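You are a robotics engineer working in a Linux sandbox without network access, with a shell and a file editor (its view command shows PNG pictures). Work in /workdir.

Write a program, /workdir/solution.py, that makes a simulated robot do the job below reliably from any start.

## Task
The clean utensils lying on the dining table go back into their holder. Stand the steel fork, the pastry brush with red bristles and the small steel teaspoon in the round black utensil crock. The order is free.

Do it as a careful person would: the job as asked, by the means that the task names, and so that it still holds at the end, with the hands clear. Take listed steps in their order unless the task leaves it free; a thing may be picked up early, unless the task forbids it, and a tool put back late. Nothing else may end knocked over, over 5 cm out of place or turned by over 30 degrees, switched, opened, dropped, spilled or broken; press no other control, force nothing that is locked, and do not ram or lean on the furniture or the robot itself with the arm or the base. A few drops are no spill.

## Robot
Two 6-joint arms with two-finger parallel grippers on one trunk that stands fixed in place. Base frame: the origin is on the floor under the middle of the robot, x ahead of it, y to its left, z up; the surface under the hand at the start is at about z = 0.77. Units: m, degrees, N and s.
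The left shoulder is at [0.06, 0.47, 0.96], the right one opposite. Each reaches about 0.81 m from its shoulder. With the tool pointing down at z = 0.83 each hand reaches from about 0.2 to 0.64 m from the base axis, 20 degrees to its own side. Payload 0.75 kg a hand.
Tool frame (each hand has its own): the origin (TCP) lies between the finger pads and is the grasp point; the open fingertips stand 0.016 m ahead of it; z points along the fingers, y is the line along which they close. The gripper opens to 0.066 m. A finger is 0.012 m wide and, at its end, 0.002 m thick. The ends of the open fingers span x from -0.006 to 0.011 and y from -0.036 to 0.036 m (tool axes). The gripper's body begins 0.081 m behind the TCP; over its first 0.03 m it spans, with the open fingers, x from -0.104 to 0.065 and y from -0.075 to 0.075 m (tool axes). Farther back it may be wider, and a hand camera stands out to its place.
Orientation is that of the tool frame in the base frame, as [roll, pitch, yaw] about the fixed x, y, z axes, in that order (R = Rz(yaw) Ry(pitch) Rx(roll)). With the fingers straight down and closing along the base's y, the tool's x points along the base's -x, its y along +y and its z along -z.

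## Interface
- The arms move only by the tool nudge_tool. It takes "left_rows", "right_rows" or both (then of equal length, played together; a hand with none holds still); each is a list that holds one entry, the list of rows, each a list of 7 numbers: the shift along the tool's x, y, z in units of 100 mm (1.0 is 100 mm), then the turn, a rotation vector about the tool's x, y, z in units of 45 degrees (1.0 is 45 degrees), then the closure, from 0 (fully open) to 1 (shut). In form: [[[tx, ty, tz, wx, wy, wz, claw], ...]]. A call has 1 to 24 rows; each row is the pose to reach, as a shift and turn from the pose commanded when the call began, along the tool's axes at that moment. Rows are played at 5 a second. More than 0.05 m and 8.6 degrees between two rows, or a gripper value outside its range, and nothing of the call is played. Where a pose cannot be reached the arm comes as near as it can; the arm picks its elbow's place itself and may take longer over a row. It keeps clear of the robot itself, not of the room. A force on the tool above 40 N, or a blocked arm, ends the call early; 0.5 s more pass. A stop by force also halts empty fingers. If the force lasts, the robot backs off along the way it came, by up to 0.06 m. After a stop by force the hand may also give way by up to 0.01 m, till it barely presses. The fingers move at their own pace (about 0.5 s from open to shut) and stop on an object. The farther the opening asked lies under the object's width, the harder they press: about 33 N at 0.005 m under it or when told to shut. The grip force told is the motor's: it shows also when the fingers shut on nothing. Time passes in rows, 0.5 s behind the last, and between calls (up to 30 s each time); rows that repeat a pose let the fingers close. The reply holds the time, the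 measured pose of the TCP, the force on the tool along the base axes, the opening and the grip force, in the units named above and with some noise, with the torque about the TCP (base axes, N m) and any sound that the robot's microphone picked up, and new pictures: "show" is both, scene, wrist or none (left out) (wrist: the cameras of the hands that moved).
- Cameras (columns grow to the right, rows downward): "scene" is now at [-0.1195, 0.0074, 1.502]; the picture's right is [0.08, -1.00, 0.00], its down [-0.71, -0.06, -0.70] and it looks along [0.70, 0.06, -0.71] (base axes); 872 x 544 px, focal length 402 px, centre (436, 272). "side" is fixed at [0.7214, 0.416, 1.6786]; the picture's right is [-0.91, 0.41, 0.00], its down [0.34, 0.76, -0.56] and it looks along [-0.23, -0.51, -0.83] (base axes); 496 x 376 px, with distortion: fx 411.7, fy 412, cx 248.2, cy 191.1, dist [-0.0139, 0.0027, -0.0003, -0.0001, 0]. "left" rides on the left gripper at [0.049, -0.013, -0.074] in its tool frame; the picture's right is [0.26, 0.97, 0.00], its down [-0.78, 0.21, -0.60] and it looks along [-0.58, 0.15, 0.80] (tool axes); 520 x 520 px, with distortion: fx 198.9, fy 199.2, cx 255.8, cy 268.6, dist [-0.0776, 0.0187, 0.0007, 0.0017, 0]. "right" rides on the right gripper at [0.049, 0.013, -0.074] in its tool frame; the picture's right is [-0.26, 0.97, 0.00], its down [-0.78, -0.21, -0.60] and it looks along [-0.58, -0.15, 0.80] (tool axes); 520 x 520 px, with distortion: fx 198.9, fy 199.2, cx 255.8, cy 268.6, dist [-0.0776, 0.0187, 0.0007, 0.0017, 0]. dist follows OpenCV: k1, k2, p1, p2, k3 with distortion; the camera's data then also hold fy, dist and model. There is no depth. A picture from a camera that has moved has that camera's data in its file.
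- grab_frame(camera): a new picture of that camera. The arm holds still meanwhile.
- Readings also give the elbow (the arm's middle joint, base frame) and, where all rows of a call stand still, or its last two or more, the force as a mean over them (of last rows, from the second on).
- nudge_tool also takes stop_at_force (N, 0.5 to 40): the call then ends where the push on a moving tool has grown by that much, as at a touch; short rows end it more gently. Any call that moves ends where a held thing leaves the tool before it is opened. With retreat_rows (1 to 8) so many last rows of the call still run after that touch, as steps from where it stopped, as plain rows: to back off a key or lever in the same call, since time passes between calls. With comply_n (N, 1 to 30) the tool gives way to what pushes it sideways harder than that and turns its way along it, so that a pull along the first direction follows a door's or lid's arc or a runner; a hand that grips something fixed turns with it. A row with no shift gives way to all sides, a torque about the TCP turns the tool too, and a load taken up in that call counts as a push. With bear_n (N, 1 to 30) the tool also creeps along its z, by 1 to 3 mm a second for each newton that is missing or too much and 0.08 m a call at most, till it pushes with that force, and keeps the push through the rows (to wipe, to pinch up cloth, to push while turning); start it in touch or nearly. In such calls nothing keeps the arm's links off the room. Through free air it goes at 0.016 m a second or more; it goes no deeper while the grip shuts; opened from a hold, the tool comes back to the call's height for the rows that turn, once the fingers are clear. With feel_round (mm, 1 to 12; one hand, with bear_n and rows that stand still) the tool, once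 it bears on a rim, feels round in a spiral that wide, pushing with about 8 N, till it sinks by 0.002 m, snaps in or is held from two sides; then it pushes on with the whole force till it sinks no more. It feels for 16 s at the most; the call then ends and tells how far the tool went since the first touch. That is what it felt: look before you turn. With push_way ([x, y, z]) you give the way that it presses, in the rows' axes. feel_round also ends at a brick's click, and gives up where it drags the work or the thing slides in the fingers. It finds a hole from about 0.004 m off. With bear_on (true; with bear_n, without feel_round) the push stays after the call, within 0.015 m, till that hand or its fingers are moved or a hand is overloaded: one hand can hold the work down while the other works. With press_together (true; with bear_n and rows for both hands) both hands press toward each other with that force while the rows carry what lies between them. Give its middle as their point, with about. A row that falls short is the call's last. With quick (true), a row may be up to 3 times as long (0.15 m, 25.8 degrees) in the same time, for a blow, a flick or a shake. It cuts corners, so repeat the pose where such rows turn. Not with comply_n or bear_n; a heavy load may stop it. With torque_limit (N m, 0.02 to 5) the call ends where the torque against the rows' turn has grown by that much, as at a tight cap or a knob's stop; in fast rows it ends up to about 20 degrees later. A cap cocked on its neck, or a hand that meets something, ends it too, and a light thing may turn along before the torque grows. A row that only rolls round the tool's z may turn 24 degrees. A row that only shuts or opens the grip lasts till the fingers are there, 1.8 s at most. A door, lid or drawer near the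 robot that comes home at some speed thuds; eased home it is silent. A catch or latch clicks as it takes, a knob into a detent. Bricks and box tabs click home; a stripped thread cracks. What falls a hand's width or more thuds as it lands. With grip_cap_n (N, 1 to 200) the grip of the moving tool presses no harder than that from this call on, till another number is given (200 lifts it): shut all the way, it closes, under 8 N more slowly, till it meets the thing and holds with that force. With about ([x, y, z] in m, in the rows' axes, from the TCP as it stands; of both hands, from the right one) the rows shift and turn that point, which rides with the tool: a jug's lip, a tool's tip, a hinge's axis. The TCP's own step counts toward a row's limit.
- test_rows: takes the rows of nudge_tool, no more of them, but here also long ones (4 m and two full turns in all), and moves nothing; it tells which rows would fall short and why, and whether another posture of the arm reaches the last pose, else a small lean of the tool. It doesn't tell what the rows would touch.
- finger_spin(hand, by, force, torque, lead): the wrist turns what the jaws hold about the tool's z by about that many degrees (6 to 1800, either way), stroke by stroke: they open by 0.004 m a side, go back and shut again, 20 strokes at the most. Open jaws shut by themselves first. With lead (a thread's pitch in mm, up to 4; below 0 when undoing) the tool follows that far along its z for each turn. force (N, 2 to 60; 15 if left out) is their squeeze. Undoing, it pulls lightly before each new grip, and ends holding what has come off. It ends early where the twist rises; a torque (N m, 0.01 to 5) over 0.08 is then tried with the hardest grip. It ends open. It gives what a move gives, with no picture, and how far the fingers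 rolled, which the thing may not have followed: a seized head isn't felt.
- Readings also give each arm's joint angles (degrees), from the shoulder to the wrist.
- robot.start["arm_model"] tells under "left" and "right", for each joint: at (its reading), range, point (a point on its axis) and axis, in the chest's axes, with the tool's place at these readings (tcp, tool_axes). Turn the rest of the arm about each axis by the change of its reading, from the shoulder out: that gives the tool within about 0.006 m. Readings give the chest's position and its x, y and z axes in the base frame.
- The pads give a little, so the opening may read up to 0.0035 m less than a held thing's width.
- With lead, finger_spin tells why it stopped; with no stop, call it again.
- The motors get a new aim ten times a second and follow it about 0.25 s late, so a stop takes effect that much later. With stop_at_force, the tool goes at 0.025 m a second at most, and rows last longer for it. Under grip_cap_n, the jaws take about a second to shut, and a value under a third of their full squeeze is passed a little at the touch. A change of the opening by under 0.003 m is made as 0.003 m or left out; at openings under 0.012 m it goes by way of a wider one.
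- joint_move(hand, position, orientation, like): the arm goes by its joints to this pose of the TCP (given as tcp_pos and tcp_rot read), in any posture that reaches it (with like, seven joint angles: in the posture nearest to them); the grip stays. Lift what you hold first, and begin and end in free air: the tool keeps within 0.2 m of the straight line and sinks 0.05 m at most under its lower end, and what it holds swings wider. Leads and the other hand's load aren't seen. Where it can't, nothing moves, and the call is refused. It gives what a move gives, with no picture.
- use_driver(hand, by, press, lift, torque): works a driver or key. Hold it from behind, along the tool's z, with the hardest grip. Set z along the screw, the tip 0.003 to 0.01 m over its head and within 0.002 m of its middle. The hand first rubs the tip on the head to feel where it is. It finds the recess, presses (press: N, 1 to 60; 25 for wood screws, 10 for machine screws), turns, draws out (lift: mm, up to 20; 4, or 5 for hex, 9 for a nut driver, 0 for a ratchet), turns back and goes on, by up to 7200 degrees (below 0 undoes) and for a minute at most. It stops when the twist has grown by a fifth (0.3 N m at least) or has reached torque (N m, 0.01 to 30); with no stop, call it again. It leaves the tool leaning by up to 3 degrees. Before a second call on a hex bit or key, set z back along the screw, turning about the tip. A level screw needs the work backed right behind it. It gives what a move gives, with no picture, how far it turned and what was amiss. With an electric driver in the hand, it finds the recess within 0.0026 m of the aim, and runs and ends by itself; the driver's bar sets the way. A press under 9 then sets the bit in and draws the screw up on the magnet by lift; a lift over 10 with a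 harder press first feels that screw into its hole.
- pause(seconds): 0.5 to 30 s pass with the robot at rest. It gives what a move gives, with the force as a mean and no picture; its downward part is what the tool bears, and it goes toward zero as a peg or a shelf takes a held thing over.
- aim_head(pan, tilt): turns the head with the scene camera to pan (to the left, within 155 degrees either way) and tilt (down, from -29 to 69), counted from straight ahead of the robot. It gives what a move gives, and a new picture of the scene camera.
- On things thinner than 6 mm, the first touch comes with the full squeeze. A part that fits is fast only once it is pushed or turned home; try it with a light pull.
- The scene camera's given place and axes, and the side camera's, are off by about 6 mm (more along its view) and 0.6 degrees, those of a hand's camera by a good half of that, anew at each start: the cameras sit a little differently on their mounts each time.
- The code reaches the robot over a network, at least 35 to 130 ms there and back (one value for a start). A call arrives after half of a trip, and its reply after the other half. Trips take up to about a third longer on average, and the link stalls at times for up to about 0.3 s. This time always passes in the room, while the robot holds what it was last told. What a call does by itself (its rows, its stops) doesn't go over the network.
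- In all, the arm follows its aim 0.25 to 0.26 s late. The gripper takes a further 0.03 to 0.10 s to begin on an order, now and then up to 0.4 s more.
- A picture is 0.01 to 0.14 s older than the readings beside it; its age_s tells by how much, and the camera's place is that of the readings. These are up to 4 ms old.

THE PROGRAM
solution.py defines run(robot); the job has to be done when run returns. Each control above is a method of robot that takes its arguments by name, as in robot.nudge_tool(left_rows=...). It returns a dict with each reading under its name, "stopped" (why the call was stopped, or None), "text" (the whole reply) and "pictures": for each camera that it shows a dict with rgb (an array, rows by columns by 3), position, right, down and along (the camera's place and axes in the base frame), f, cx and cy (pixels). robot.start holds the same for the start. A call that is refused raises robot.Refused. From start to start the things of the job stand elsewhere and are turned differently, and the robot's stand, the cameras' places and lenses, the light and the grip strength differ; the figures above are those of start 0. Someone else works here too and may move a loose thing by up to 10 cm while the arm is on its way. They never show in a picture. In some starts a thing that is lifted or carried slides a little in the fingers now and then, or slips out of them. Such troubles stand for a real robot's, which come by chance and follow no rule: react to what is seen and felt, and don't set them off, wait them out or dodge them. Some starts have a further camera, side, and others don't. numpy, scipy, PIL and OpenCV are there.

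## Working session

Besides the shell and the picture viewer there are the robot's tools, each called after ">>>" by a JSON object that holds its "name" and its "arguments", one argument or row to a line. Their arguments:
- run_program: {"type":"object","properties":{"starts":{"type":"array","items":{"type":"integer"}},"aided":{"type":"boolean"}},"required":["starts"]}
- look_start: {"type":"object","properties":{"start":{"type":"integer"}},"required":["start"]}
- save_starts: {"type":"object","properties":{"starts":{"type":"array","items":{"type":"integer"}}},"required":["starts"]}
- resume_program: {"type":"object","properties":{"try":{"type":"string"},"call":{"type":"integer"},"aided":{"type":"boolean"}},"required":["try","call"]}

Start 0 reads:
clock: 0.0
left_tcp_pos: [0.2651, 0.119, 1.1516]
left_tcp_rot: [179.6, -0.3, -180.0]
left_wrist_force: [0.2, -0.5, 0.2]
left_torque: [-0.04, -0.01, -0.01]
left_width: 0.0659
left_grip_force: 0.0
left_joint angles: [59.6, 14.1, 0.0, 53.4, 0.1, 113.0, 59.6]
left_elbow: [0.126, 0.3569, 1.2361]
right_tcp_pos: [0.3129, -0.1664, 1.1268]
right_tcp_rot: [-179.5, -0.3, -179.9]
right_wrist_force: [0.6, -0.6, -1.9]
right_torque: [-0.01, -0.03, 0.01]
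right_width: 0.0659
right_grip_force: 0.1
right_joint angles: [50.2, 9.5, 0.0, 65.0, 0.0, 106.1, 50.0]
right_elbow: [0.129, -0.3869, 1.2461]
chest position: [0.0, -0.0002, 0.9599]
chest axes: [[1.0, 0.0, 0.0], [0.0, 1.0, 0.0], [0.0, 0.0, 1.0]]
head pan, tilt: [4.8, 45.2]
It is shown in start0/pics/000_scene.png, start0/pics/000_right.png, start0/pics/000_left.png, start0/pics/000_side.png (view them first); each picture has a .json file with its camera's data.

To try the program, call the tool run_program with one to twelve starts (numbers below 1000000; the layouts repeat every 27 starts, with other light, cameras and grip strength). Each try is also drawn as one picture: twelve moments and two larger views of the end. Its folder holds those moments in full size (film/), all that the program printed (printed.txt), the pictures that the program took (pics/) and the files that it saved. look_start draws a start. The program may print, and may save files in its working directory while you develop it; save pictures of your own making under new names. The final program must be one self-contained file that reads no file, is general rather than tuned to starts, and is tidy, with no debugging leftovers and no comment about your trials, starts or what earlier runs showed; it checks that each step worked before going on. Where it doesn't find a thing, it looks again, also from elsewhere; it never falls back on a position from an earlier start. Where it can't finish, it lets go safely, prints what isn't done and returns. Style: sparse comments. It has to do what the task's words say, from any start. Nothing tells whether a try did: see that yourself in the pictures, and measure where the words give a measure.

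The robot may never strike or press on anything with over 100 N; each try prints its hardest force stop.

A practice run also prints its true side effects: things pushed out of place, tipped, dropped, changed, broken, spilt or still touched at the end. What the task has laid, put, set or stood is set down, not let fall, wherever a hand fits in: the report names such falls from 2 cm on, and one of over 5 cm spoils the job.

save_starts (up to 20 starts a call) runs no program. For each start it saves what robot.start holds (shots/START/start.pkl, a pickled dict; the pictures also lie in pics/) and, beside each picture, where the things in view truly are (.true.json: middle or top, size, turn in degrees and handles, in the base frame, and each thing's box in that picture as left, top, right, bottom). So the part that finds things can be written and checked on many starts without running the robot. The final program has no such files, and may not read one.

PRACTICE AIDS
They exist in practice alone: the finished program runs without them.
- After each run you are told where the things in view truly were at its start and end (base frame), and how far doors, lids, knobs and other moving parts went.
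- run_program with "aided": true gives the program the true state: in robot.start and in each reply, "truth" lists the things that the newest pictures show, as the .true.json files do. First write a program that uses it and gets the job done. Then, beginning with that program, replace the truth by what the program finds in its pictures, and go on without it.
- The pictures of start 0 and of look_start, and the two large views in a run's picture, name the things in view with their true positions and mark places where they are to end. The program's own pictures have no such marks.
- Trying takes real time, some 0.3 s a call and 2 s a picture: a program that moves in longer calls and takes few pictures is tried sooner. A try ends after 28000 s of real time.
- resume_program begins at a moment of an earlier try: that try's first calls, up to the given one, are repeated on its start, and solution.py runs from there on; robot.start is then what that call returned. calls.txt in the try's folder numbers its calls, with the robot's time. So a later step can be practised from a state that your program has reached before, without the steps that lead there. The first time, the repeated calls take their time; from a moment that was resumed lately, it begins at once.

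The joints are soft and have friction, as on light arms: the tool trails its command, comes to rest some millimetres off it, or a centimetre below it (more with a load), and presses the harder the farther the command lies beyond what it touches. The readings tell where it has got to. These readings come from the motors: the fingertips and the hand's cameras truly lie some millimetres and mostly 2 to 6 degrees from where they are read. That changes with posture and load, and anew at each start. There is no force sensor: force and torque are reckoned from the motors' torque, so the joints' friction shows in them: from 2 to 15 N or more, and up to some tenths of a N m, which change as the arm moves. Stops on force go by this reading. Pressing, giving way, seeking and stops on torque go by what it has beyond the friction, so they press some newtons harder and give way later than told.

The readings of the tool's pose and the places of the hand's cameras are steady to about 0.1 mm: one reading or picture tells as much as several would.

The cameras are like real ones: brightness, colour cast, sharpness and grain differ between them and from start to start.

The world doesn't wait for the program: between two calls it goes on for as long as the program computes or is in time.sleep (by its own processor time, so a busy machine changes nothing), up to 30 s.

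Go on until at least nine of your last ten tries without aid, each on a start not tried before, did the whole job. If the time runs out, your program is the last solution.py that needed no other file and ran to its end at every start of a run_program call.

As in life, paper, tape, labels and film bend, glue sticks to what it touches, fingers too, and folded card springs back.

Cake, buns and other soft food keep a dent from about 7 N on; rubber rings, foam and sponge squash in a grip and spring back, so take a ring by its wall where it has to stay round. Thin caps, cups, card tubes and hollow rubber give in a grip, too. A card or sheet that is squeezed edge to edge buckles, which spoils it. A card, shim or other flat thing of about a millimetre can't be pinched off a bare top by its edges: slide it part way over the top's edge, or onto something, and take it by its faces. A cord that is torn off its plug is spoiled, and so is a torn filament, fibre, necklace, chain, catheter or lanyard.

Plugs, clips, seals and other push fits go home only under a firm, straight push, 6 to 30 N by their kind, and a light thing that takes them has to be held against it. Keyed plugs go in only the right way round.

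```bash
cd /workdir; ls -laR . | head -50; cat start0/pics/*.json; nproc; free -g; python3 -c "import numpy, scipy, cv2, PIL; print(numpy.__version__, scipy.__version__, cv2.__version__, PIL.__version__)"; python3 --version; pip list 2>/dev/null
```

```text
.:
total 16
drwxr-xr-x  4 agent agent 4096 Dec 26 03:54 .
drwxr-xr-x 22 root  root  4096 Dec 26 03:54 ..
drwxr-xr-x  2 agent agent 4096 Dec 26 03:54 pics
drwxr-xr-x  3 agent agent 4096 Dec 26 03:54 start0

./pics:
total 8
drwxr-xr-x 2 agent agent 4096 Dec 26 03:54 .
drwxr-xr-x 4 agent agent 4096 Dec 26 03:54 ..

./start0:
total 12
drwxr-xr-x 3 agent agent 4096 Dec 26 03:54 .
drwxr-xr-x 4 agent agent 4096 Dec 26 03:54 ..
drwxr-xr-x 2 agent agent 4096 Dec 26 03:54 pics

./start0/pics:
total 1780
drwxr-xr-x 2 agent agent   4096 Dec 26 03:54 .
drwxr-xr-x 3 agent agent   4096 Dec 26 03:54 ..
-rw-r--r-- 1 agent agent    276 Jan  1  1970 000_left.json
-rw-r--r-- 1 agent agent 385206 Jan  1  1970 000_left.png
-rw-r--r-- 1 agent agent    279 Jan  1  1970 000_right.json
-rw-r--r-- 1 agent agent 348910 Jan  1  1970 000_right.png
-rw-r--r-- 1 agent agent    198 Jan  1  1970 000_scene.json
-rw-r--r-- 1 agent agent 769914 Jan  1  1970 000_scene.png
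-rw-r--r-- 1 agent agent    276 Jan  1  1970 000_side.json
-rw-r--r-- 1 agent agent 285466 Jan  1  1970 000_side.png
{"position": [0.2176, 0.1056, 1.2259], "right": [-0.2559, 0.9666, 0.0077], "down": [0.7791, 0.2016, 0.5935], "along": [0.5722, 0.1579, -0.8047], "f": 198.9, "cx": 255.8, "cy": 268.6, "fy": 199.2, "dist": [-0.0776, 0.0187, 0.0007, 0.0017, 0], "model": "radial", "age_s": 0.048}{"position": [0.2651, -0.1537, 1.2022], "right": [0.2531, 0.9674, -0.0093], "down": [0.7799, -0.1984, 0.5937], "along": [0.5725, -0.1575, -0.8047], "f": 198.9, "cx": 255.8, "cy": 268.6, "fy": 199.2, "dist": [-0.0776, 0.0187, 0.0007, 0.0017, 0], "model": "radial", "age_s": 0.045}{"position": [-0.1195, 0.0074, 1.502], "right": [0.0835, -0.9965, 0.0], "down": [-0.7076, -0.0593, -0.7041], "along": [0.7017, 0.0588, -0.7101], "f": 401.6, "cx": 436.0, "cy": 272.0, "age_s": 0.042}{"position": [0.7214, 0.416, 1.6786], "right": [-0.9103, 0.414, 0.0], "down": [0.3434, 0.7551, -0.5585], "along": [-0.2312, -0.5084, -0.8295], "f": 411.7, "cx": 248.2, "cy": 191.1, "fy": 412.0, "dist": [-0.0139, 0.0027, -0.0003, -0.0001, 0], "model": "radial", "age_s": 0.047}2
               total        used        free      shared  buff/cache   available
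Mem:               3           0           3           0           0           3
Swap:              0           0           0
2.3.5 1.16.1 4.12.0 12.3.0
Python 3.13.15
```

View /workdir/start0/pics/000_scene.png

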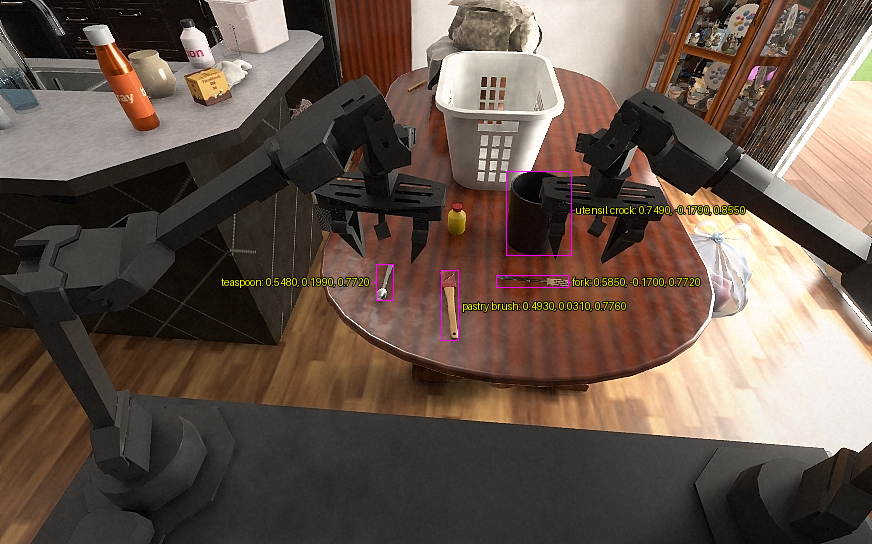

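View /workdir/start0/pics/000_right.png

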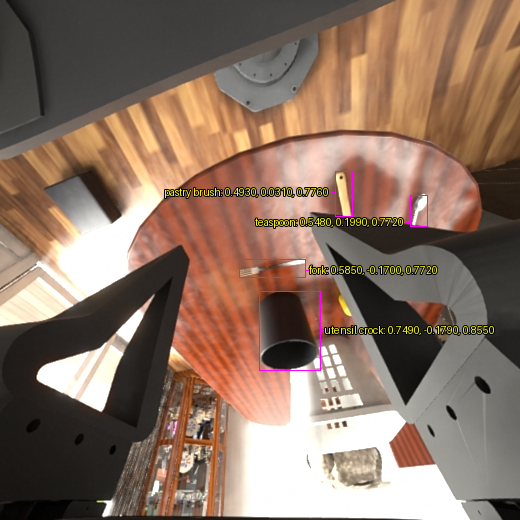

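View /workdir/start0/pics/000_left.png

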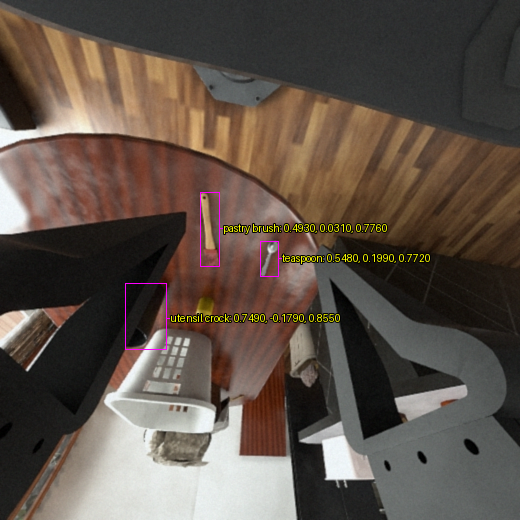

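View /workdir/start0/pics/000_side.png

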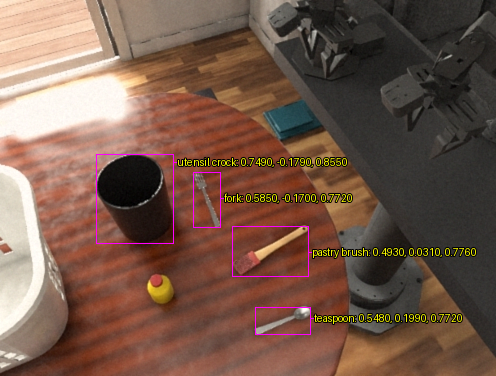

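>>> {"name": "save_starts", "arguments": {
  "starts": [0,1,2,3,4,5,6,7,8,9,10,11,12,13,14,15,16,17,18,19]
}}

```text
shots/0: start.pkl, pics/000_scene.true.json, pics/000_right.true.json, pics/000_left.true.json, pics/000_side.true.json
shots/1: start.pkl, pics/000_scene.true.json, pics/000_right.true.json, pics/000_left.true.json, pics/000_side.true.json
shots/2: start.pkl, pics/000_scene.true.json, pics/000_right.true.json, pics/000_left.true.json, pics/000_side.true.json
shots/3: start.pkl, pics/000_scene.true.json, pics/000_right.true.json, pics/000_left.true.json, pics/000_side.true.json
shots/4: start.pkl, pics/000_scene.true.json, pics/000_right.true.json, pics/000_left.true.json, pics/000_side.true.json
shots/5: start.pkl, pics/000_scene.true.json, pics/000_right.true.json, pics/000_left.true.json, pics/000_side.true.json
shots/6: start.pkl, pics/000_scene.true.json, pics/000_right.true.json, pics/000_left.true.json, pics/000_side.true.json
shots/7: start.pkl, pics/000_scene.true.json, pics/000_right.true.json, pics/000_left.true.json, pics/000_side.true.json
shots/8: start.pkl, pics/000_scene.true.json, pics/000_right.true.json, pics/000_left.true.json, pics/000_side.true.json
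shots/9: start.pkl, pics/000_scene.true.json, pics/000_right.true.json, pics/000_left.true.json, pics/000_side.true.json
shots/10: start.pkl, pics/000_scene.true.json, pics/000_right.true.json, pics/000_left.true.json, pics/000_side.true.json
shots/11: start.pkl, pics/000_scene.true.json, pics/000_right.true.json, pics/000_left.true.json, pics/000_side.true.json
shots/12: start.pkl, pics/000_scene.true.json, pics/000_right.true.json, pics/000_left.true.json, pics/000_side.true.json
shots/13: start.pkl, pics/000_scene.true.json, pics/000_right.true.json, pics/000_left.true.json, pics/000_side.true.json
shots/14: start.pkl, pics/000_scene.true.json, pics/000_right.true.json, pics/000_left.true.json, pics/000_side.true.json
shots/15: start.pkl, pics/000_scene.true.json, pics/000_right.true.json, pics/000_left.true.json, pics/000_side.true.json
shots/16: start.pkl, pics/000_scene.true.json, pics/000_right.true.json, pics/000_left.true.json, pics/000_side.true.json
shots/17: start.pkl, pics/000_scene.true.json, pics/000_right.true.json, pics/000_left.true.json, pics/000_side.true.json
shots/18: start.pkl, pics/000_scene.true.json, pics/000_right.true.json, pics/000_left.true.json, pics/000_side.true.json
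shots/19: start.pkl, pics/000_scene.true.json, pics/000_right.true.json, pics/000_left.true.json, pics/000_side.true.json
```

```bash
cd /workdir; ls shots/0 shots/0/pics; cat shots/0/pics/000_scene.true.json; echo; python3 -c "
import pickle
s=pickle.load(open('shots/0/start.pkl','rb'))
for k,v in s.items():
    if k=='pictures':
        for c,p in v.items():
            print(c,{a:(b if a!='rgb' else b.shape) for a,b in p.items()})
    else: print(k,repr(v))
"
```

```text
shots/0:
pics
start.pkl

shots/0/pics:
000_left.json
000_left.png
000_left.true.json
000_right.json
000_right.png
000_right.true.json
000_scene.json
000_scene.png
000_scene.true.json
000_side.json
000_side.png
000_side.true.json
{"time_s": 0.0, "things": [{"name": "teaspoon", "centre": [0.548, 0.199, 0.772], "size": [0.13, 0.02, 0.005], "yaw": 177.0, "tilt": 0, "foot_top_z": [0.77, 0.775], "box": [376, 264, 393, 300]}, {"name": "utensil crock", "centre": [0.749, -0.179, 0.855], "size": [0.15, 0.15, 0.17], "yaw": 138.0, "tilt": 0, "foot_top_z": [0.77, 0.94], "box": [506, 171, 571, 255]}, {"name": "pastry brush", "centre": [0.493, 0.031, 0.776], "size": [0.206, 0.036, 0.011], "yaw": 8.0, "tilt": 0, "foot_top_z": [0.77, 0.781], "handles": [[0.455, 0.026, 0.775]], "box": [441, 270, 458, 340]}, {"name": "fork", "centre": [0.585, -0.17, 0.772], "size": [0.18, 0.027, 0.005], "yaw": -93.0, "tilt": 0, "foot_top_z": [0.77, 0.775], "box": [496, 275, 568, 287]}]}
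stopped None
text 'clock: 0.0\nleft_tcp_pos: [0.2651, 0.119, 1.1516]\nleft_tcp_rot: [179.6, -0.3, -180.0]\nleft_wrist_force: [0.2, -0.5, 0.2]\nleft_torque: [-0.04, -0.01, -0.01]\nleft_width: 0.0659\nleft_grip_force: 0.0\nleft_joint angles: [59.6, 14.1, 0.0, 53.4, 0.1, 113.0, 59.6]\nleft_elbow: [0.126, 0.3569, 1.2361]\nright_tcp_pos: [0.3129, -0.1664, 1.1268]\nright_tcp_rot: [-179.5, -0.3, -179.9]\nright_wrist_force: [0.6, -0.6, -1.9]\nright_torque: [-0.01, -0.03, 0.01]\nright_width: 0.0659\nright_grip_force: 0.1\nright_joint angles: [50.2, 9.5, 0.0, 65.0, 0.0, 106.1, 50.0]\nright_elbow: [0.129, -0.3869, 1.2461]\nchest position: [0.0, -0.0002, 0.9599]\nchest axes: [[1.0, 0.0, 0.0], [0.0, 1.0, 0.0], [0.0, 0.0, 1.0]]\nhead pan, tilt: [4.8, 45.2]'
clock 0.0
left_tcp_pos [0.2651, 0.119, 1.1516]
left_tcp_rot [179.6, -0.3, -180.0]
left_wrist_force [0.2, -0.5, 0.2]
left_torque [-0.04, -0.01, -0.01]
left_width 0.0659
left_grip_force 0.0
left_joint angles [59.6, 14.1, 0.0, 53.4, 0.1, 113.0, 59.6]
left_elbow [0.126, 0.3569, 1.2361]
right_tcp_pos [0.3129, -0.1664, 1.1268]
right_tcp_rot [-179.5, -0.3, -179.9]
right_wrist_force [0.6, -0.6, -1.9]
right_torque [-0.01, -0.03, 0.01]
right_width 0.0659
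right_grip_force 0.1
right_joint angles [50.2, 9.5, 0.0, 65.0, 0.0, 106.1, 50.0]
right_elbow [0.129, -0.3869, 1.2461]
chest position [0.0, -0.0002, 0.9599]
chest axes [[1.0, 0.0, 0.0], [0.0, 1.0, 0.0], [0.0, 0.0, 1.0]]
head pan, tilt [4.8, 45.2]
scene {'position': array([-0.1195,  0.0074,  1.502 ]), 'right': array([ 0.0835, -0.9965,  0.    ]), 'down': array([-0.7076, -0.0593, -0.7041]), 'along': array([ 0.7017,  0.0588, -0.7101]), 'f': 401.6, 'cx': 436.0, 'cy': 272.0, 'age_s': 0.042, 'rgb': (544, 872, 3)}
right {'position': array([ 0.2651, -0.1537,  1.2022]), 'right': array([ 0.2531,  0.9674, -0.0093]), 'down': array([ 0.7799, -0.1984,  0.5937]), 'along': array([ 0.5725, -0.1575, -0.8047]), 'f': 198.9, 'cx': 255.8, 'cy': 268.6, 'fy': 199.2, 'dist': array([-0.0776,  0.0187,  0.0007,  0.0017,  0.    ]), 'model': 'radial', 'age_s': 0.045, 'rgb': (520, 520, 3)}
left {'position': array([0.2176, 0.1056, 1.2259]), 'right': array([-0.2559,  0.9666,  0.0077]), 'down': array([0.7791, 0.2016, 0.5935]), 'along': array([ 0.5722,  0.1579, -0.8047]), 'f': 198.9, 'cx': 255.8, 'cy': 268.6, 'fy': 199.2, 'dist': array([-0.0776,  0.0187,  0.0007,  0.0017,  0.    ]), 'model': 'radial', 'age_s': 0.048, 'rgb': (520, 520, 3)}
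side {'position': array([0.7214, 0.416 , 1.6786]), 'right': array([-0.9103,  0.414 ,  0.    ]), 'down': array([ 0.3434,  0.7551, -0.5585]), 'along': array([-0.2312, -0.5084, -0.8295]), 'f': 411.7, 'cx': 248.2, 'cy': 191.1, 'fy': 412.0, 'dist': array([-0.0139,  0.0027, -0.0003, -0.0001,  0.    ]), 'model': 'radial', 'age_s': 0.047, 'rgb': (376, 496, 3)}
arm_model {'left': {'at': [59.63, 14.08, 0.0, 53.43, 0.11, 112.98, 59.59], 'range': [[-175.0, 175.0], [-104.0, 70.0], [0.0, 0.0], [2.0, 178.0], [-175.0, 175.0], [-105.0, 126.0], [-175.0, 175.0]], 'point': [[0.06, 0.47, -0.048], [0.06, 0.47, 0.0], [0.06, 0.47, 0.0], [0.1261, 0.3572, 0.2765], [0.2195, 0.1977, 0.353], [0.2662, 0.118, 0.3913], [0.2656, 0.1187, 0.2865]], 'axis': [[0.0, 0.0, -1.0], [0.8628, 0.5055, 0.0], [0.0, 0.0, 0.0], [0.8628, 0.5055, 0.0], [-0.4671, 0.7972, -0.3825], [0.8632, 0.5049, -0.0019], [0.0059, -0.0064, 1.0]], 'slides': [False, False, False, False, False, False, False], 'tcp': [0.2651, 0.1193, 0.1915], 'tool_axes': [[-1.0, 0.0007, 0.0051], [0.0007, 1.0, 0.0064], [-0.0051, 0.0064, -1.0]]}, 'right': {'at': [50.24, 9.46, 0.0, 65.0, -0.02, 106.12, 50.04], 'range': [[-175.0, 175.0], [-104.0, 70.0], [0.0, 0.0], [2.0, 178.0], [-175.0, 175.0], [-105.0, 126.0], [-175.0, 175.0]], 'point': [[0.06, -0.47, -0.0481], [0.06, -0.47, 0.0], [0.06, -0.47, 0.0], [0.1291, -0.3869, 0.2861], [0.2524, -0.2388, 0.3397], [0.314, -0.1647, 0.3665], [0.3133, -0.1656, 0.2618]], 'axis': [[0.0, 0.0, 1.0], [-0.7687, 0.6396, 0.0], [0.0, 0.0, 0.0], [-0.7687, 0.6396, 0.0], [0.6162, 0.7406, 0.2679], [-0.7687, 0.6397, -0.0003], [-0.0062, -0.008, -0.9999]], 'slides': [False, False, False, False, False, False, False], 'tcp': [0.3128, -0.1664, 0.1668], 'tool_axes': [[-1.0, -0.0025, 0.0055], [-0.0025, 1.0, -0.008], [-0.0055, -0.008, -1.0]]}}
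```

>>> {"name": "save_starts", "arguments": {
  "starts": [20,21,22,23,24,25,26,27,28,29,30,31,32,33,34,35,36,37,38,39]
}}

```text
shots/20: start.pkl, pics/000_scene.true.json, pics/000_right.true.json, pics/000_left.true.json, pics/000_side.true.json
shots/21: start.pkl, pics/000_scene.true.json, pics/000_right.true.json, pics/000_left.true.json, pics/000_side.true.json
shots/22: start.pkl, pics/000_scene.true.json, pics/000_right.true.json, pics/000_left.true.json, pics/000_side.true.json
shots/23: start.pkl, pics/000_scene.true.json, pics/000_right.true.json, pics/000_left.true.json, pics/000_side.true.json
shots/24: start.pkl, pics/000_scene.true.json, pics/000_right.true.json, pics/000_left.true.json, pics/000_side.true.json
shots/25: start.pkl, pics/000_scene.true.json, pics/000_right.true.json, pics/000_left.true.json, pics/000_side.true.json
shots/26: start.pkl, pics/000_scene.true.json, pics/000_right.true.json, pics/000_left.true.json, pics/000_side.true.json
shots/27: start.pkl, pics/000_scene.true.json, pics/000_right.true.json, pics/000_left.true.json, pics/000_side.true.json
shots/28: start.pkl, pics/000_scene.true.json, pics/000_right.true.json, pics/000_left.true.json, pics/000_side.true.json
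shots/29: start.pkl, pics/000_scene.true.json, pics/000_right.true.json, pics/000_left.true.json, pics/000_side.true.json
shots/30: start.pkl, pics/000_scene.true.json, pics/000_right.true.json, pics/000_left.true.json, pics/000_side.true.json
shots/31: start.pkl, pics/000_scene.true.json, pics/000_right.true.json, pics/000_left.true.json, pics/000_side.true.json
shots/32: start.pkl, pics/000_scene.true.json, pics/000_right.true.json, pics/000_left.true.json, pics/000_side.true.json
shots/33: start.pkl, pics/000_scene.true.json, pics/000_right.true.json, pics/000_left.true.json, pics/000_side.true.json
shots/34: start.pkl, pics/000_scene.true.json, pics/000_right.true.json, pics/000_left.true.json, pics/000_side.true.json
shots/35: start.pkl, pics/000_scene.true.json, pics/000_right.true.json, pics/000_left.true.json, pics/000_side.true.json
shots/36: start.pkl, pics/000_scene.true.json, pics/000_right.true.json, pics/000_left.true.json, pics/000_side.true.json
shots/37: start.pkl, pics/000_scene.true.json, pics/000_right.true.json, pics/000_left.true.json, pics/000_side.true.json
shots/38: start.pkl, pics/000_scene.true.json, pics/000_right.true.json, pics/000_left.true.json, pics/000_side.true.json
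shots/39: start.pkl, pics/000_scene.true.json, pics/000_right.true.json, pics/000_left.true.json, pics/000_side.true.json
```

```bash
cd /workdir; cat > summ.py <<'E'
import pickle, json, glob, sys
for i in range(40):
    s=pickle.load(open(f'shots/{i}/start.pkl','rb'))
    T={}
    for f in glob.glob(f'shots/{i}/pics/*.true.json'):
        for t in json.load(open(f))['things']: T[t['name']]=t
    print(i, list(s['pictures']), s['head pan, tilt'], s['pictures']['scene']['position'], s['pictures']['scene']['f'], s['left_tcp_pos'], s['right_tcp_pos'])
    for n in sorted(T):
        t=T[n]; print('    ',n,t['centre'],t['size'],t['yaw'],t['tilt'],t['foot_top_z'])
E
python3 summ.py
```

```text
0 ['scene', 'right', 'left', 'side'] [4.8, 45.2] [-0.1195  0.0074  1.502 ] 401.6 [0.2651, 0.119, 1.1516] [0.3129, -0.1664, 1.1268]
     fork [0.585, -0.17, 0.772] [0.18, 0.027, 0.005] -93.0 0 [0.77, 0.775]
     pastry brush [0.493, 0.031, 0.776] [0.206, 0.036, 0.011] 8.0 0 [0.77, 0.781]
     teaspoon [0.548, 0.199, 0.772] [0.13, 0.02, 0.005] 177.0 0 [0.77, 0.775]
     utensil crock [0.749, -0.179, 0.855] [0.15, 0.15, 0.17] 138.0 0 [0.77, 0.94]
1 ['scene', 'right', 'left', 'side'] [-12.1, 38.4] [-0.1184 -0.0189  1.5149] 412.8 [0.2805, 0.0755, 1.1255] [0.2676, -0.1125, 1.1503]
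     fork [0.458, -0.103, 0.772] [0.18, 0.027, 0.005] 177.0 0 [0.77, 0.775]
     pastry brush [0.618, 0.058, 0.776] [0.206, 0.036, 0.011] -180.0 0 [0.77, 0.781]
     teaspoon [0.563, 0.194, 0.772] [0.13, 0.02, 0.005] 0.0 0 [0.77, 0.775]
     utensil crock [0.695, -0.258, 0.855] [0.15, 0.15, 0.17] 123.0 0 [0.77, 0.94]
2 ['scene', 'right', 'left', 'side'] [-7.5, 39.8] [-0.1181 -0.0117  1.5129] 421.9 [0.2636, 0.122, 1.1554] [0.269, -0.109, 1.1506]
     fork [0.503, -0.083, 0.772] [0.18, 0.027, 0.005] 159.0 0 [0.77, 0.775]
     pastry brush [0.622, 0.093, 0.776] [0.206, 0.036, 0.011] 38.0 0 [0.77, 0.781]
     teaspoon [0.43, 0.147, 0.772] [0.13, 0.02, 0.005] 123.0 0 [0.77, 0.775]
     utensil crock [0.772, -0.229, 0.855] [0.15, 0.15, 0.17] 94.0 0 [0.77, 0.94]
3 ['scene', 'right', 'left', 'side'] [2.4, 46.5] [-0.123   0.0036  1.5026] 420.5 [0.3093, 0.1724, 1.1268] [0.2611, -0.1249, 1.1269]
     fork [0.617, -0.044, 0.772] [0.18, 0.027, 0.005] -154.0 0 [0.77, 0.775]
     pastry brush [0.488, 0.145, 0.776] [0.206, 0.036, 0.011] -37.0 0 [0.77, 0.781]
     teaspoon [0.576, 0.291, 0.772] [0.13, 0.02, 0.005] -2.0 0 [0.77, 0.775]
     utensil crock [0.647, -0.264, 0.855] [0.15, 0.15, 0.17] 171.0 0 [0.77, 0.94]
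4 ['scene', 'right', 'left', 'side'] [5.0, 47.5] [-0.1241  0.0072  1.5012] 371.0 [0.2743, 0.0952, 1.1261] [0.2579, -0.1315, 1.1267]
     fork [0.379, -0.147, 0.772] [0.18, 0.027, 0.005] -148.0 0 [0.77, 0.775]
     pastry brush [0.406, 0.087, 0.776] [0.206, 0.036, 0.011] 167.0 0 [0.77, 0.781]
     teaspoon [0.434, 0.233, 0.772] [0.13, 0.02, 0.005] 73.0 0 [0.77, 0.775]
     utensil crock [0.609, -0.21, 0.855] [0.15, 0.15, 0.17] -169.0 0 [0.77, 0.94]
5 ['scene', 'right', 'left', 'side'] [-2.3, 38.8] [-0.1168 -0.0036  1.5143] 415.8 [0.3063, 0.1788, 1.1266] [0.2838, -0.0628, 1.1255]
     fork [0.639, 0.117, 0.772] [0.18, 0.027, 0.005] -152.0 0 [0.77, 0.775]
     pastry brush [0.434, 0.228, 0.776] [0.206, 0.036, 0.011] 75.0 0 [0.77, 0.781]
     teaspoon [0.657, 0.367, 0.772] [0.13, 0.02, 0.005] -102.0 0 [0.77, 0.775]
     utensil crock [0.595, -0.196, 0.855] [0.15, 0.15, 0.17] 104.0 0 [0.77, 0.94]
6 ['scene', 'right', 'left', 'side'] [9.2, 39.6] [-0.1183  0.0144  1.5131] 411.3 [0.2685, 0.111, 1.1269] [0.2602, -0.1275, 1.1264]
     fork [0.415, -0.026, 0.772] [0.18, 0.027, 0.005] 86.0 0 [0.77, 0.775]
     pastry brush [0.621, 0.066, 0.776] [0.206, 0.036, 0.011] 160.0 0 [0.77, 0.781]
     teaspoon [0.658, 0.212, 0.772] [0.13, 0.02, 0.005] -67.0 0 [0.77, 0.775]
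     utensil crock [0.723, -0.258, 0.855] [0.15, 0.15, 0.17] -31.0 0 [0.77, 0.94]
7 ['scene', 'right', 'left', 'side'] [-1.0, 44.7] [-1.2130e-01 -1.4000e-03  1.5054e+00] 380.5 [0.2793, 0.0804, 1.1256] [0.2596, -0.1306, 1.1552]
     fork [0.47, -0.109, 0.772] [0.18, 0.027, 0.005] -25.0 0 [0.77, 0.775]
     pastry brush [0.551, 0.009, 0.776] [0.206, 0.036, 0.011] 176.0 0 [0.77, 0.781]
     teaspoon [0.501, 0.113, 0.772] [0.13, 0.02, 0.005] 125.0 0 [0.77, 0.775]
     utensil crock [0.617, -0.31, 0.855] [0.15, 0.15, 0.17] -102.0 0 [0.77, 0.94]
8 ['scene', 'right', 'left', 'side'] [18.5, 43.3] [-0.1246  0.0276  1.5075] 418.6 [0.2693, 0.1084, 1.1264] [0.2823, -0.0681, 1.1258]
     fork [0.457, -0.088, 0.772] [0.18, 0.027, 0.005] 96.0 0 [0.77, 0.775]
     pastry brush [0.551, 0.075, 0.776] [0.206, 0.036, 0.011] -96.0 0 [0.77, 0.781]
     teaspoon [0.579, 0.228, 0.772] [0.13, 0.02, 0.005] -16.0 0 [0.77, 0.775]
     utensil crock [0.69, -0.077, 0.855] [0.15, 0.15, 0.17] -67.0 0 [0.77, 0.94]
9 ['scene', 'right', 'left', 'side'] [9.1, 50.2] [-0.1275  0.0129  1.4974] 451.6 [0.2429, 0.6671, 1.1185] [0.273, -0.0984, 1.1264]
     fork [0.43, -0.036, 0.772] [0.18, 0.027, 0.005] 16.0 0 [0.77, 0.775]
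     pastry brush [0.505, 0.102, 0.776] [0.206, 0.036, 0.011] 8.0 0 [0.77, 0.781]
     teaspoon [0.617, 0.299, 0.772] [0.13, 0.02, 0.005] -56.0 0 [0.77, 0.775]
     utensil crock [0.696, -0.192, 0.855] [0.15, 0.15, 0.17] -139.0 0 [0.77, 0.94]
10 ['scene', 'right', 'left', 'side'] [12.5, 44.9] [-0.1236  0.0186  1.505 ] 373.3 [0.3104, 0.1712, 1.1261] [0.2688, -0.11, 1.1263]
     fork [0.437, -0.064, 0.772] [0.18, 0.027, 0.005] 10.0 0 [0.77, 0.775]
     pastry brush [0.558, 0.084, 0.776] [0.206, 0.036, 0.011] 64.0 0 [0.77, 0.781]
     teaspoon [0.479, 0.272, 0.772] [0.13, 0.02, 0.005] 56.0 0 [0.77, 0.775]
     utensil crock [0.529, -0.232, 0.855] [0.15, 0.15, 0.17] -11.0 0 [0.77, 0.94]
11 ['scene', 'right', 'left', 'side'] [-10.6, 57.8] [-0.136  -0.0132  1.4871] 359.2 [0.2698, 0.1069, 1.1266] [0.2632, -0.1212, 1.1267]
     fork [0.46, -0.017, 0.772] [0.18, 0.027, 0.005] 177.0 0 [0.77, 0.775]
     pastry brush [0.442, 0.055, 0.776] [0.206, 0.036, 0.011] -2.0 0 [0.77, 0.781]
     teaspoon [0.409, 0.139, 0.772] [0.13, 0.02, 0.005] -172.0 0 [0.77, 0.775]
     utensil crock [0.457, -0.147, 0.855] [0.15, 0.15, 0.17] -90.0 0 [0.77, 0.94]
12 ['scene', 'right', 'left', 'side'] [19.6, 53.9] [-0.1348  0.0257  1.4924] 450.7 [0.2975, 0.1929, 1.1492] [0.2824, -0.0656, 1.1251]
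     fork [0.41, 0.118, 0.772] [0.18, 0.027, 0.005] -176.0 0 [0.77, 0.775]
     pastry brush [0.49, 0.214, 0.776] [0.206, 0.036, 0.011] -27.0 0 [0.77, 0.781]
     teaspoon [0.686, 0.251, 0.772] [0.13, 0.02, 0.005] 55.0 0 [0.77, 0.775]
     utensil crock [0.613, -0.056, 0.855] [0.15, 0.15, 0.17] 168.0 0 [0.77, 0.94]
13 ['scene', 'right', 'left', 'side'] [-8.0, 45.1] [-0.1225 -0.012   1.5048] 411.6 [0.2742, 0.0955, 1.126] [0.2653, -0.1166, 1.1271]
     fork [0.608, -0.063, 0.772] [0.18, 0.027, 0.005] -153.0 0 [0.77, 0.775]
     pastry brush [0.648, 0.107, 0.776] [0.206, 0.036, 0.011] -161.0 0 [0.77, 0.781]
     teaspoon [0.545, 0.216, 0.772] [0.13, 0.02, 0.005] 21.0 0 [0.77, 0.775]
     utensil crock [0.594, -0.265, 0.855] [0.15, 0.15, 0.17] 123.0 0 [0.77, 0.94]
14 ['scene', 'right', 'left', 'side'] [-19.7, 53.5] [-0.1344 -0.0259  1.4928] 393.7 [0.2834, 0.0641, 1.1258] [0.2884, -0.2057, 1.127]
     fork [0.594, -0.153, 0.772] [0.18, 0.027, 0.005] 16.0 0 [0.77, 0.775]
     pastry brush [0.433, -0.031, 0.776] [0.206, 0.036, 0.011] -32.0 0 [0.77, 0.781]
     teaspoon [0.528, 0.146, 0.772] [0.13, 0.02, 0.005] -173.0 0 [0.77, 0.775]
     utensil crock [0.587, -0.323, 0.855] [0.15, 0.15, 0.17] 159.0 0 [0.77, 0.94]
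15 ['scene', 'right', 'left', 'side'] [-28.5, 46.5] [-0.1331 -0.0401  1.5026] 372.7 [0.2804, 0.0755, 1.1261] [0.275, -0.2236, 1.1696]
     fork [0.43, -0.151, 0.772] [0.18, 0.027, 0.005] -89.0 0 [0.77, 0.775]
     pastry brush [0.609, -0.041, 0.776] [0.206, 0.036, 0.011] 177.0 0 [0.77, 0.781]
     teaspoon [0.539, 0.095, 0.772] [0.13, 0.02, 0.005] 86.0 0 [0.77, 0.775]
     utensil crock [0.516, -0.356, 0.855] [0.15, 0.15, 0.17] 89.0 0 [0.77, 0.94]
16 ['scene', 'right', 'left', 'side'] [8.6, 40.7] [-0.119   0.0134  1.5115] 444.5 [0.3129, 0.1669, 1.1268] [0.2848, -0.0566, 1.1252]
     fork [0.453, 0.068, 0.772] [0.18, 0.027, 0.005] 69.0 0 [0.77, 0.775]
     pastry brush [0.678, 0.135, 0.776] [0.206, 0.036, 0.011] 156.0 0 [0.77, 0.781]
     teaspoon [0.486, 0.235, 0.772] [0.13, 0.02, 0.005] 1.0 0 [0.77, 0.775]
     utensil crock [0.741, -0.221, 0.855] [0.15, 0.15, 0.17] 22.0 0 [0.77, 0.94]
17 ['scene', 'right', 'left', 'side'] [-0.4, 39.4] [-1.1710e-01 -6.0000e-04  1.5135e+00] 382.1 [0.2251, 0.6821, 1.1206] [0.2757, -0.0903, 1.1261]
     fork [0.473, 0.013, 0.772] [0.18, 0.027, 0.005] 67.0 0 [0.77, 0.775]
     pastry brush [0.476, 0.15, 0.776] [0.206, 0.036, 0.011] 172.0 0 [0.77, 0.781]
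     teaspoon [0.708, 0.308, 0.772] [0.13, 0.02, 0.005] 71.0 0 [0.77, 0.775]
     utensil crock [0.657, -0.135, 0.855] [0.15, 0.15, 0.17] 13.0 0 [0.77, 0.94]
18 ['scene', 'right', 'left', 'side'] [-16.7, 39.8] [-0.1211 -0.0256  1.5129] 397.9 [0.2841, 0.2124, 1.1642] [0.2747, -0.0932, 1.1263]
     fork [0.53, 0.076, 0.772] [0.18, 0.027, 0.005] 180.0 0 [0.77, 0.775]
     pastry brush [0.46, 0.149, 0.776] [0.206, 0.036, 0.011] 16.0 0 [0.77, 0.781]
     teaspoon [0.637, 0.18, 0.772] [0.13, 0.02, 0.005] -58.0 0 [0.77, 0.775]
     utensil crock [0.572, -0.061, 0.855] [0.15, 0.15, 0.17] -23.0 0 [0.77, 0.94]
19 ['scene', 'right', 'left', 'side'] [-6.8, 35.4] [-0.1151 -0.011   1.5199] 327.7 [0.3085, 0.174, 1.1267] [0.2764, -0.0878, 1.126]
     fork [0.459, -0.025, 0.772] [0.18, 0.027, 0.005] 121.0 0 [0.77, 0.775]
     pastry brush [0.569, 0.127, 0.776] [0.206, 0.036, 0.011] 168.0 0 [0.77, 0.781]
     teaspoon [0.67, 0.317, 0.772] [0.13, 0.02, 0.005] -2.0 0 [0.77, 0.775]
     utensil crock [0.57, -0.283, 0.855] [0.15, 0.15, 0.17] 141.0 0 [0.77, 0.94]
20 ['scene', 'right', 'left', 'side'] [-7.3, 38.6] [-0.1172 -0.0115  1.5147] 331.1 [0.3111, 0.1703, 1.1262] [0.2806, -0.074, 1.1255]
     fork [0.611, 0.043, 0.772] [0.18, 0.027, 0.005] -172.0 0 [0.77, 0.775]
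     pastry brush [0.6, 0.105, 0.776] [0.206, 0.036, 0.011] 180.0 0 [0.77, 0.781]
     teaspoon [0.486, 0.227, 0.772] [0.13, 0.02, 0.005] 156.0 0 [0.77, 0.775]
     utensil crock [0.583, -0.156, 0.855] [0.15, 0.15, 0.17] -161.0 0 [0.77, 0.94]
21 ['scene', 'right', 'left', 'side'] [-6.3, 47.1] [-0.124  -0.0091  1.5018] 446.9 [0.2766, 0.0897, 1.1253] [0.2642, -0.1208, 1.1267]
     fork [0.549, -0.08, 0.772] [0.18, 0.027, 0.005] 180.0 0 [0.77, 0.775]
     pastry brush [0.466, 0.04, 0.776] [0.206, 0.036, 0.011] 16.0 0 [0.77, 0.781]
     teaspoon [0.624, 0.259, 0.772] [0.13, 0.02, 0.005] -73.0 0 [0.77, 0.775]
     utensil crock [0.719, -0.249, 0.855] [0.15, 0.15, 0.17] -88.0 0 [0.77, 0.94]
22 ['scene', 'right', 'left', 'side'] [4.2, 46.9] [-0.1235  0.0061  1.5021] 373.1 [0.2631, 0.1233, 1.1266] [0.2688, -0.108, 1.1266]
     fork [0.432, -0.048, 0.772] [0.18, 0.027, 0.005] 6.0 0 [0.77, 0.775]
     pastry brush [0.627, 0.108, 0.776] [0.206, 0.036, 0.011] -165.0 0 [0.77, 0.781]
     teaspoon [0.518, 0.274, 0.772] [0.13, 0.02, 0.005] -32.0 0 [0.77, 0.775]
     utensil crock [0.49, -0.186, 0.855] [0.15, 0.15, 0.17] -170.0 0 [0.77, 0.94]
23 ['scene', 'right', 'left', 'side'] [5.9, 43.2] [-0.1204  0.009   1.5077] 385.9 [0.2781, 0.0852, 1.1458] [0.2926, -0.1998, 1.1512]
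     fork [0.546, -0.197, 0.772] [0.18, 0.027, 0.005] 99.0 0 [0.77, 0.775]
     pastry brush [0.491, -0.037, 0.776] [0.206, 0.036, 0.011] 177.0 0 [0.77, 0.781]
     teaspoon [0.579, 0.138, 0.772] [0.13, 0.02, 0.005] 150.0 0 [0.77, 0.775]
     utensil crock [0.744, -0.285, 0.855] [0.15, 0.15, 0.17] -43.0 0 [0.77, 0.94]
24 ['scene', 'right', 'left', 'side'] [16.2, 49.3] [-0.1287  0.0227  1.4987] 384.6 [0.3056, 0.1796, 1.1272] [0.2831, -0.0633, 1.1248]
     fork [0.649, 0.084, 0.772] [0.18, 0.027, 0.005] 74.0 0 [0.77, 0.775]
     pastry brush [0.488, 0.123, 0.776] [0.206, 0.036, 0.011] -4.0 0 [0.77, 0.781]
     teaspoon [0.533, 0.252, 0.772] [0.13, 0.02, 0.005] -152.0 0 [0.77, 0.775]
     utensil crock [0.712, -0.169, 0.855] [0.15, 0.15, 0.17] -20.0 0 [0.77, 0.94]
25 ['scene', 'right', 'left', 'side'] [-20.6, 43.5] [-0.1259 -0.0305  1.5072] 396.2 [0.2787, 0.083, 1.1261] [0.2868, -0.2088, 1.1639]
     fork [0.484, -0.177, 0.772] [0.18, 0.027, 0.005] 10.0 0 [0.77, 0.775]
     pastry brush [0.544, -0.068, 0.776] [0.206, 0.036, 0.011] -27.0 0 [0.77, 0.781]
     teaspoon [0.563, 0.171, 0.772] [0.13, 0.02, 0.005] 76.0 0 [0.77, 0.775]
     utensil crock [0.557, -0.378, 0.855] [0.15, 0.15, 0.17] -56.0 0 [0.77, 0.94]
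26 ['scene', 'right', 'left', 'side'] [-4.5, 38.9] [-0.117  -0.0072  1.5143] 350.6 [0.2577, 0.1332, 1.1268] [0.2836, -0.0622, 1.1256]
     fork [0.367, -0.051, 0.772] [0.18, 0.027, 0.005] 71.0 0 [0.77, 0.775]
     pastry brush [0.444, 0.126, 0.776] [0.206, 0.036, 0.011] -179.0 0 [0.77, 0.781]
     teaspoon [0.444, 0.283, 0.772] [0.13, 0.02, 0.005] -12.0 0 [0.77, 0.775]
     utensil crock [0.549, -0.212, 0.855] [0.15, 0.15, 0.17] 123.0 0 [0.77, 0.94]
27 ['scene', 'right', 'left', 'side'] [11.0, 48.8] [-0.1266  0.0157  1.4993] 439.6 [0.2724, 0.1016, 1.1265] [0.3093, -0.1717, 1.1268]
     fork [0.585, -0.17, 0.772] [0.18, 0.027, 0.005] -93.0 0 [0.77, 0.775]
     pastry brush [0.493, 0.031, 0.776] [0.206, 0.036, 0.011] 8.0 0 [0.77, 0.781]
     teaspoon [0.548, 0.199, 0.772] [0.13, 0.02, 0.005] 177.0 0 [0.77, 0.775]
     utensil crock [0.749, -0.179, 0.855] [0.15, 0.15, 0.17] 138.0 0 [0.77, 0.94]
28 ['scene', 'right', 'left', 'side'] [-14.3, 49.5] [-0.1282 -0.0199  1.4984] 414.5 [0.2771, 0.0866, 1.1256] [0.2587, -0.1312, 1.1272]
     fork [0.458, -0.103, 0.772] [0.18, 0.027, 0.005] 177.0 0 [0.77, 0.775]
     pastry brush [0.618, 0.058, 0.776] [0.206, 0.036, 0.011] -180.0 0 [0.77, 0.781]
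     teaspoon [0.563, 0.194, 0.772] [0.13, 0.02, 0.005] 0.0 0 [0.77, 0.775]
     utensil crock [0.695, -0.258, 0.855] [0.15, 0.15, 0.17] 123.0 0 [0.77, 0.94]
29 ['scene', 'right', 'left', 'side'] [8.8, 47.6] [-0.1249  0.0127  1.5011] 340.2 [0.2615, 0.1256, 1.127] [0.2645, -0.1203, 1.1266]
     fork [0.503, -0.083, 0.772] [0.18, 0.027, 0.005] 159.0 0 [0.77, 0.775]
     pastry brush [0.622, 0.093, 0.776] [0.206, 0.036, 0.011] 38.0 0 [0.77, 0.781]
     teaspoon [0.43, 0.147, 0.772] [0.13, 0.02, 0.005] 123.0 0 [0.77, 0.775]
     utensil crock [0.772, -0.229, 0.855] [0.15, 0.15, 0.17] 94.0 0 [0.77, 0.94]
30 ['scene', 'right', 'left', 'side'] [-3.9, 44.4] [-0.1212 -0.0058  1.5058] 344.3 [0.248, 0.6615, 1.1197] [0.2709, -0.1026, 1.1264]
     fork [0.617, -0.044, 0.772] [0.18, 0.027, 0.005] -154.0 0 [0.77, 0.775]
     pastry brush [0.488, 0.145, 0.776] [0.206, 0.036, 0.011] -37.0 0 [0.77, 0.781]
     teaspoon [0.576, 0.291, 0.772] [0.13, 0.02, 0.005] -2.0 0 [0.77, 0.775]
     utensil crock [0.647, -0.264, 0.855] [0.15, 0.15, 0.17] 171.0 0 [0.77, 0.94]
31 ['scene', 'right', 'left', 'side'] [3.7, 48.1] [-0.1246  0.0053  1.5003] 392.3 [0.2776, 0.085, 1.1257] [0.2642, -0.118, 1.1262]
     fork [0.379, -0.147, 0.772] [0.18, 0.027, 0.005] -148.0 0 [0.77, 0.775]
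     pastry brush [0.406, 0.087, 0.776] [0.206, 0.036, 0.011] 167.0 0 [0.77, 0.781]
     teaspoon [0.434, 0.233, 0.772] [0.13, 0.02, 0.005] 73.0 0 [0.77, 0.775]
     utensil crock [0.609, -0.21, 0.855] [0.15, 0.15, 0.17] -169.0 0 [0.77, 0.94]
32 ['scene', 'right', 'left', 'side'] [-6.0, 39.0] [-0.1173 -0.0095  1.5142] 450.1 [0.2705, 0.2296, 1.171] [0.3002, -0.4701, 1.1579]
     fork [0.639, 0.117, 0.772] [0.18, 0.027, 0.005] -152.0 0 [0.77, 0.775]
     pastry brush [0.434, 0.228, 0.776] [0.206, 0.036, 0.011] 75.0 0 [0.77, 0.781]
     teaspoon [0.657, 0.367, 0.772] [0.13, 0.02, 0.005] -102.0 0 [0.77, 0.775]
     utensil crock [0.595, -0.196, 0.855] [0.15, 0.15, 0.17] 104.0 0 [0.77, 0.94]
33 ['scene', 'right', 'left', 'side'] [-0.7, 39.4] [-1.1710e-01 -1.0000e-03  1.5135e+00] 451.2 [0.2564, 0.6536, 1.1195] [0.2698, -0.1063, 1.126]
     fork [0.415, -0.026, 0.772] [0.18, 0.027, 0.005] 86.0 0 [0.77, 0.775]
     pastry brush [0.621, 0.066, 0.776] [0.206, 0.036, 0.011] 160.0 0 [0.77, 0.781]
     teaspoon [0.658, 0.212, 0.772] [0.13, 0.02, 0.005] -67.0 0 [0.77, 0.775]
     utensil crock [0.723, -0.258, 0.855] [0.15, 0.15, 0.17] -31.0 0 [0.77, 0.94]
34 ['scene', 'right', 'left', 'side'] [-16.7, 40.0] [-0.1213 -0.0257  1.5125] 375.5 [0.2809, 0.0743, 1.1254] [0.2853, -0.2104, 1.1274]
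     fork [0.47, -0.109, 0.772] [0.18, 0.027, 0.005] -25.0 0 [0.77, 0.775]
     pastry brush [0.551, 0.009, 0.776] [0.206, 0.036, 0.011] 176.0 0 [0.77, 0.781]
     teaspoon [0.501, 0.113, 0.772] [0.13, 0.02, 0.005] 125.0 0 [0.77, 0.775]
     utensil crock [0.617, -0.31, 0.855] [0.15, 0.15, 0.17] -102.0 0 [0.77, 0.94]
35 ['scene', 'right', 'left', 'side'] [-9.5, 51.8] [-0.1292 -0.013   1.4951] 354.5 [0.3032, 0.1834, 1.158] [0.2782, -0.0843, 1.1256]
     fork [0.457, -0.088, 0.772] [0.18, 0.027, 0.005] 96.0 0 [0.77, 0.775]
     pastry brush [0.551, 0.075, 0.776] [0.206, 0.036, 0.011] -96.0 0 [0.77, 0.781]
     teaspoon [0.579, 0.228, 0.772] [0.13, 0.02, 0.005] -16.0 0 [0.77, 0.775]
     utensil crock [0.69, -0.077, 0.855] [0.15, 0.15, 0.17] -67.0 0 [0.77, 0.94]
36 ['scene', 'right', 'left', 'side'] [9.9, 42.6] [-0.1209  0.0151  1.5084] 424.0 [0.2688, 0.1093, 1.1262] [0.2794, -0.079, 1.1256]
     fork [0.43, -0.036, 0.772] [0.18, 0.027, 0.005] 16.0 0 [0.77, 0.775]
     pastry brush [0.505, 0.102, 0.776] [0.206, 0.036, 0.011] 8.0 0 [0.77, 0.781]
     teaspoon [0.617, 0.299, 0.772] [0.13, 0.02, 0.005] -56.0 0 [0.77, 0.775]
     utensil crock [0.696, -0.192, 0.855] [0.15, 0.15, 0.17] -139.0 0 [0.77, 0.94]
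37 ['scene', 'right', 'left', 'side'] [6.5, 54.3] [-0.1312  0.0086  1.4918] 330.4 [0.2715, 0.1031, 1.1255] [0.2804, -0.0769, 1.1257]
     fork [0.437, -0.064, 0.772] [0.18, 0.027, 0.005] 10.0 0 [0.77, 0.775]
     pastry brush [0.558, 0.084, 0.776] [0.206, 0.036, 0.011] 64.0 0 [0.77, 0.781]
     teaspoon [0.479, 0.272, 0.772] [0.13, 0.02, 0.005] 56.0 0 [0.77, 0.775]
     utensil crock [0.529, -0.232, 0.855] [0.15, 0.15, 0.17] -11.0 0 [0.77, 0.94]
38 ['scene', 'right', 'left', 'side'] [16.6, 48.5] [-0.1282  0.0235  1.4998] 335.2 [0.2661, 0.116, 1.1268] [0.2728, -0.0982, 1.1265]
     fork [0.46, -0.017, 0.772] [0.18, 0.027, 0.005] 177.0 0 [0.77, 0.775]
     pastry brush [0.442, 0.055, 0.776] [0.206, 0.036, 0.011] -2.0 0 [0.77, 0.781]
     teaspoon [0.409, 0.139, 0.772] [0.13, 0.02, 0.005] -172.0 0 [0.77, 0.775]
     utensil crock [0.457, -0.147, 0.855] [0.15, 0.15, 0.17] -90.0 0 [0.77, 0.94]
39 ['scene', 'right', 'left', 'side'] [-4.0, 52.6] [-0.1291 -0.0054  1.494 ] 417.6 [0.3145, 0.2763, 1.1272] [0.2844, -0.0575, 1.1256]
     fork [0.41, 0.118, 0.772] [0.18, 0.027, 0.005] -176.0 0 [0.77, 0.775]
     pastry brush [0.49, 0.214, 0.776] [0.206, 0.036, 0.011] -27.0 0 [0.77, 0.781]
     teaspoon [0.686, 0.251, 0.772] [0.13, 0.02, 0.005] 55.0 0 [0.77, 0.775]
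     utensil crock [0.613, -0.056, 0.855] [0.15, 0.15, 0.17] 168.0 0 [0.77, 0.94]
```

```bash
cd /workdir; mkdir -p tmp; cat > mont.py <<'E'
import sys, cv2, numpy as np
def mont(files, cols, scale, out, labels=None):
    ims=[]
    for k,f in enumerate(files):
        im=cv2.imread(f) if isinstance(f,str) else f
        im=cv2.resize(im,None,fx=scale,fy=scale,interpolation=cv2.INTER_AREA if scale<1 else cv2.INTER_CUBIC)
        if labels: cv2.putText(im,str(labels[k]),(5,20),0,0.6,(0,255,0),2)
        ims.append(im)
    h=max(i.shape[0] for i in ims); w=max(i.shape[1] for i in ims)
    rows=(len(ims)+cols-1)//cols
    M=np.zeros((rows*h,cols*w,3),np.uint8)
    for k,im in enumerate(ims):
        M[k//cols*h:k//cols*h+im.shape[0],k%cols*w:k%cols*w+im.shape[1]]=im
    cv2.imwrite(out,M)
E
python3 -c "
from mont import *
mont([f'shots/{i}/pics/000_scene.png' for i in range(1,10)],3,0.7,'tmp/m1.png',list(range(1,10)))
mont([f'shots/{i}/pics/000_scene.png' for i in range(10,19)],3,0.7,'tmp/m2.png',list(range(10,19)))
mont([f'shots/{i}/pics/000_scene.png' for i in range(19,28)],3,0.7,'tmp/m3.png',list(range(19,28)))
"
```

```text
(no output)
```

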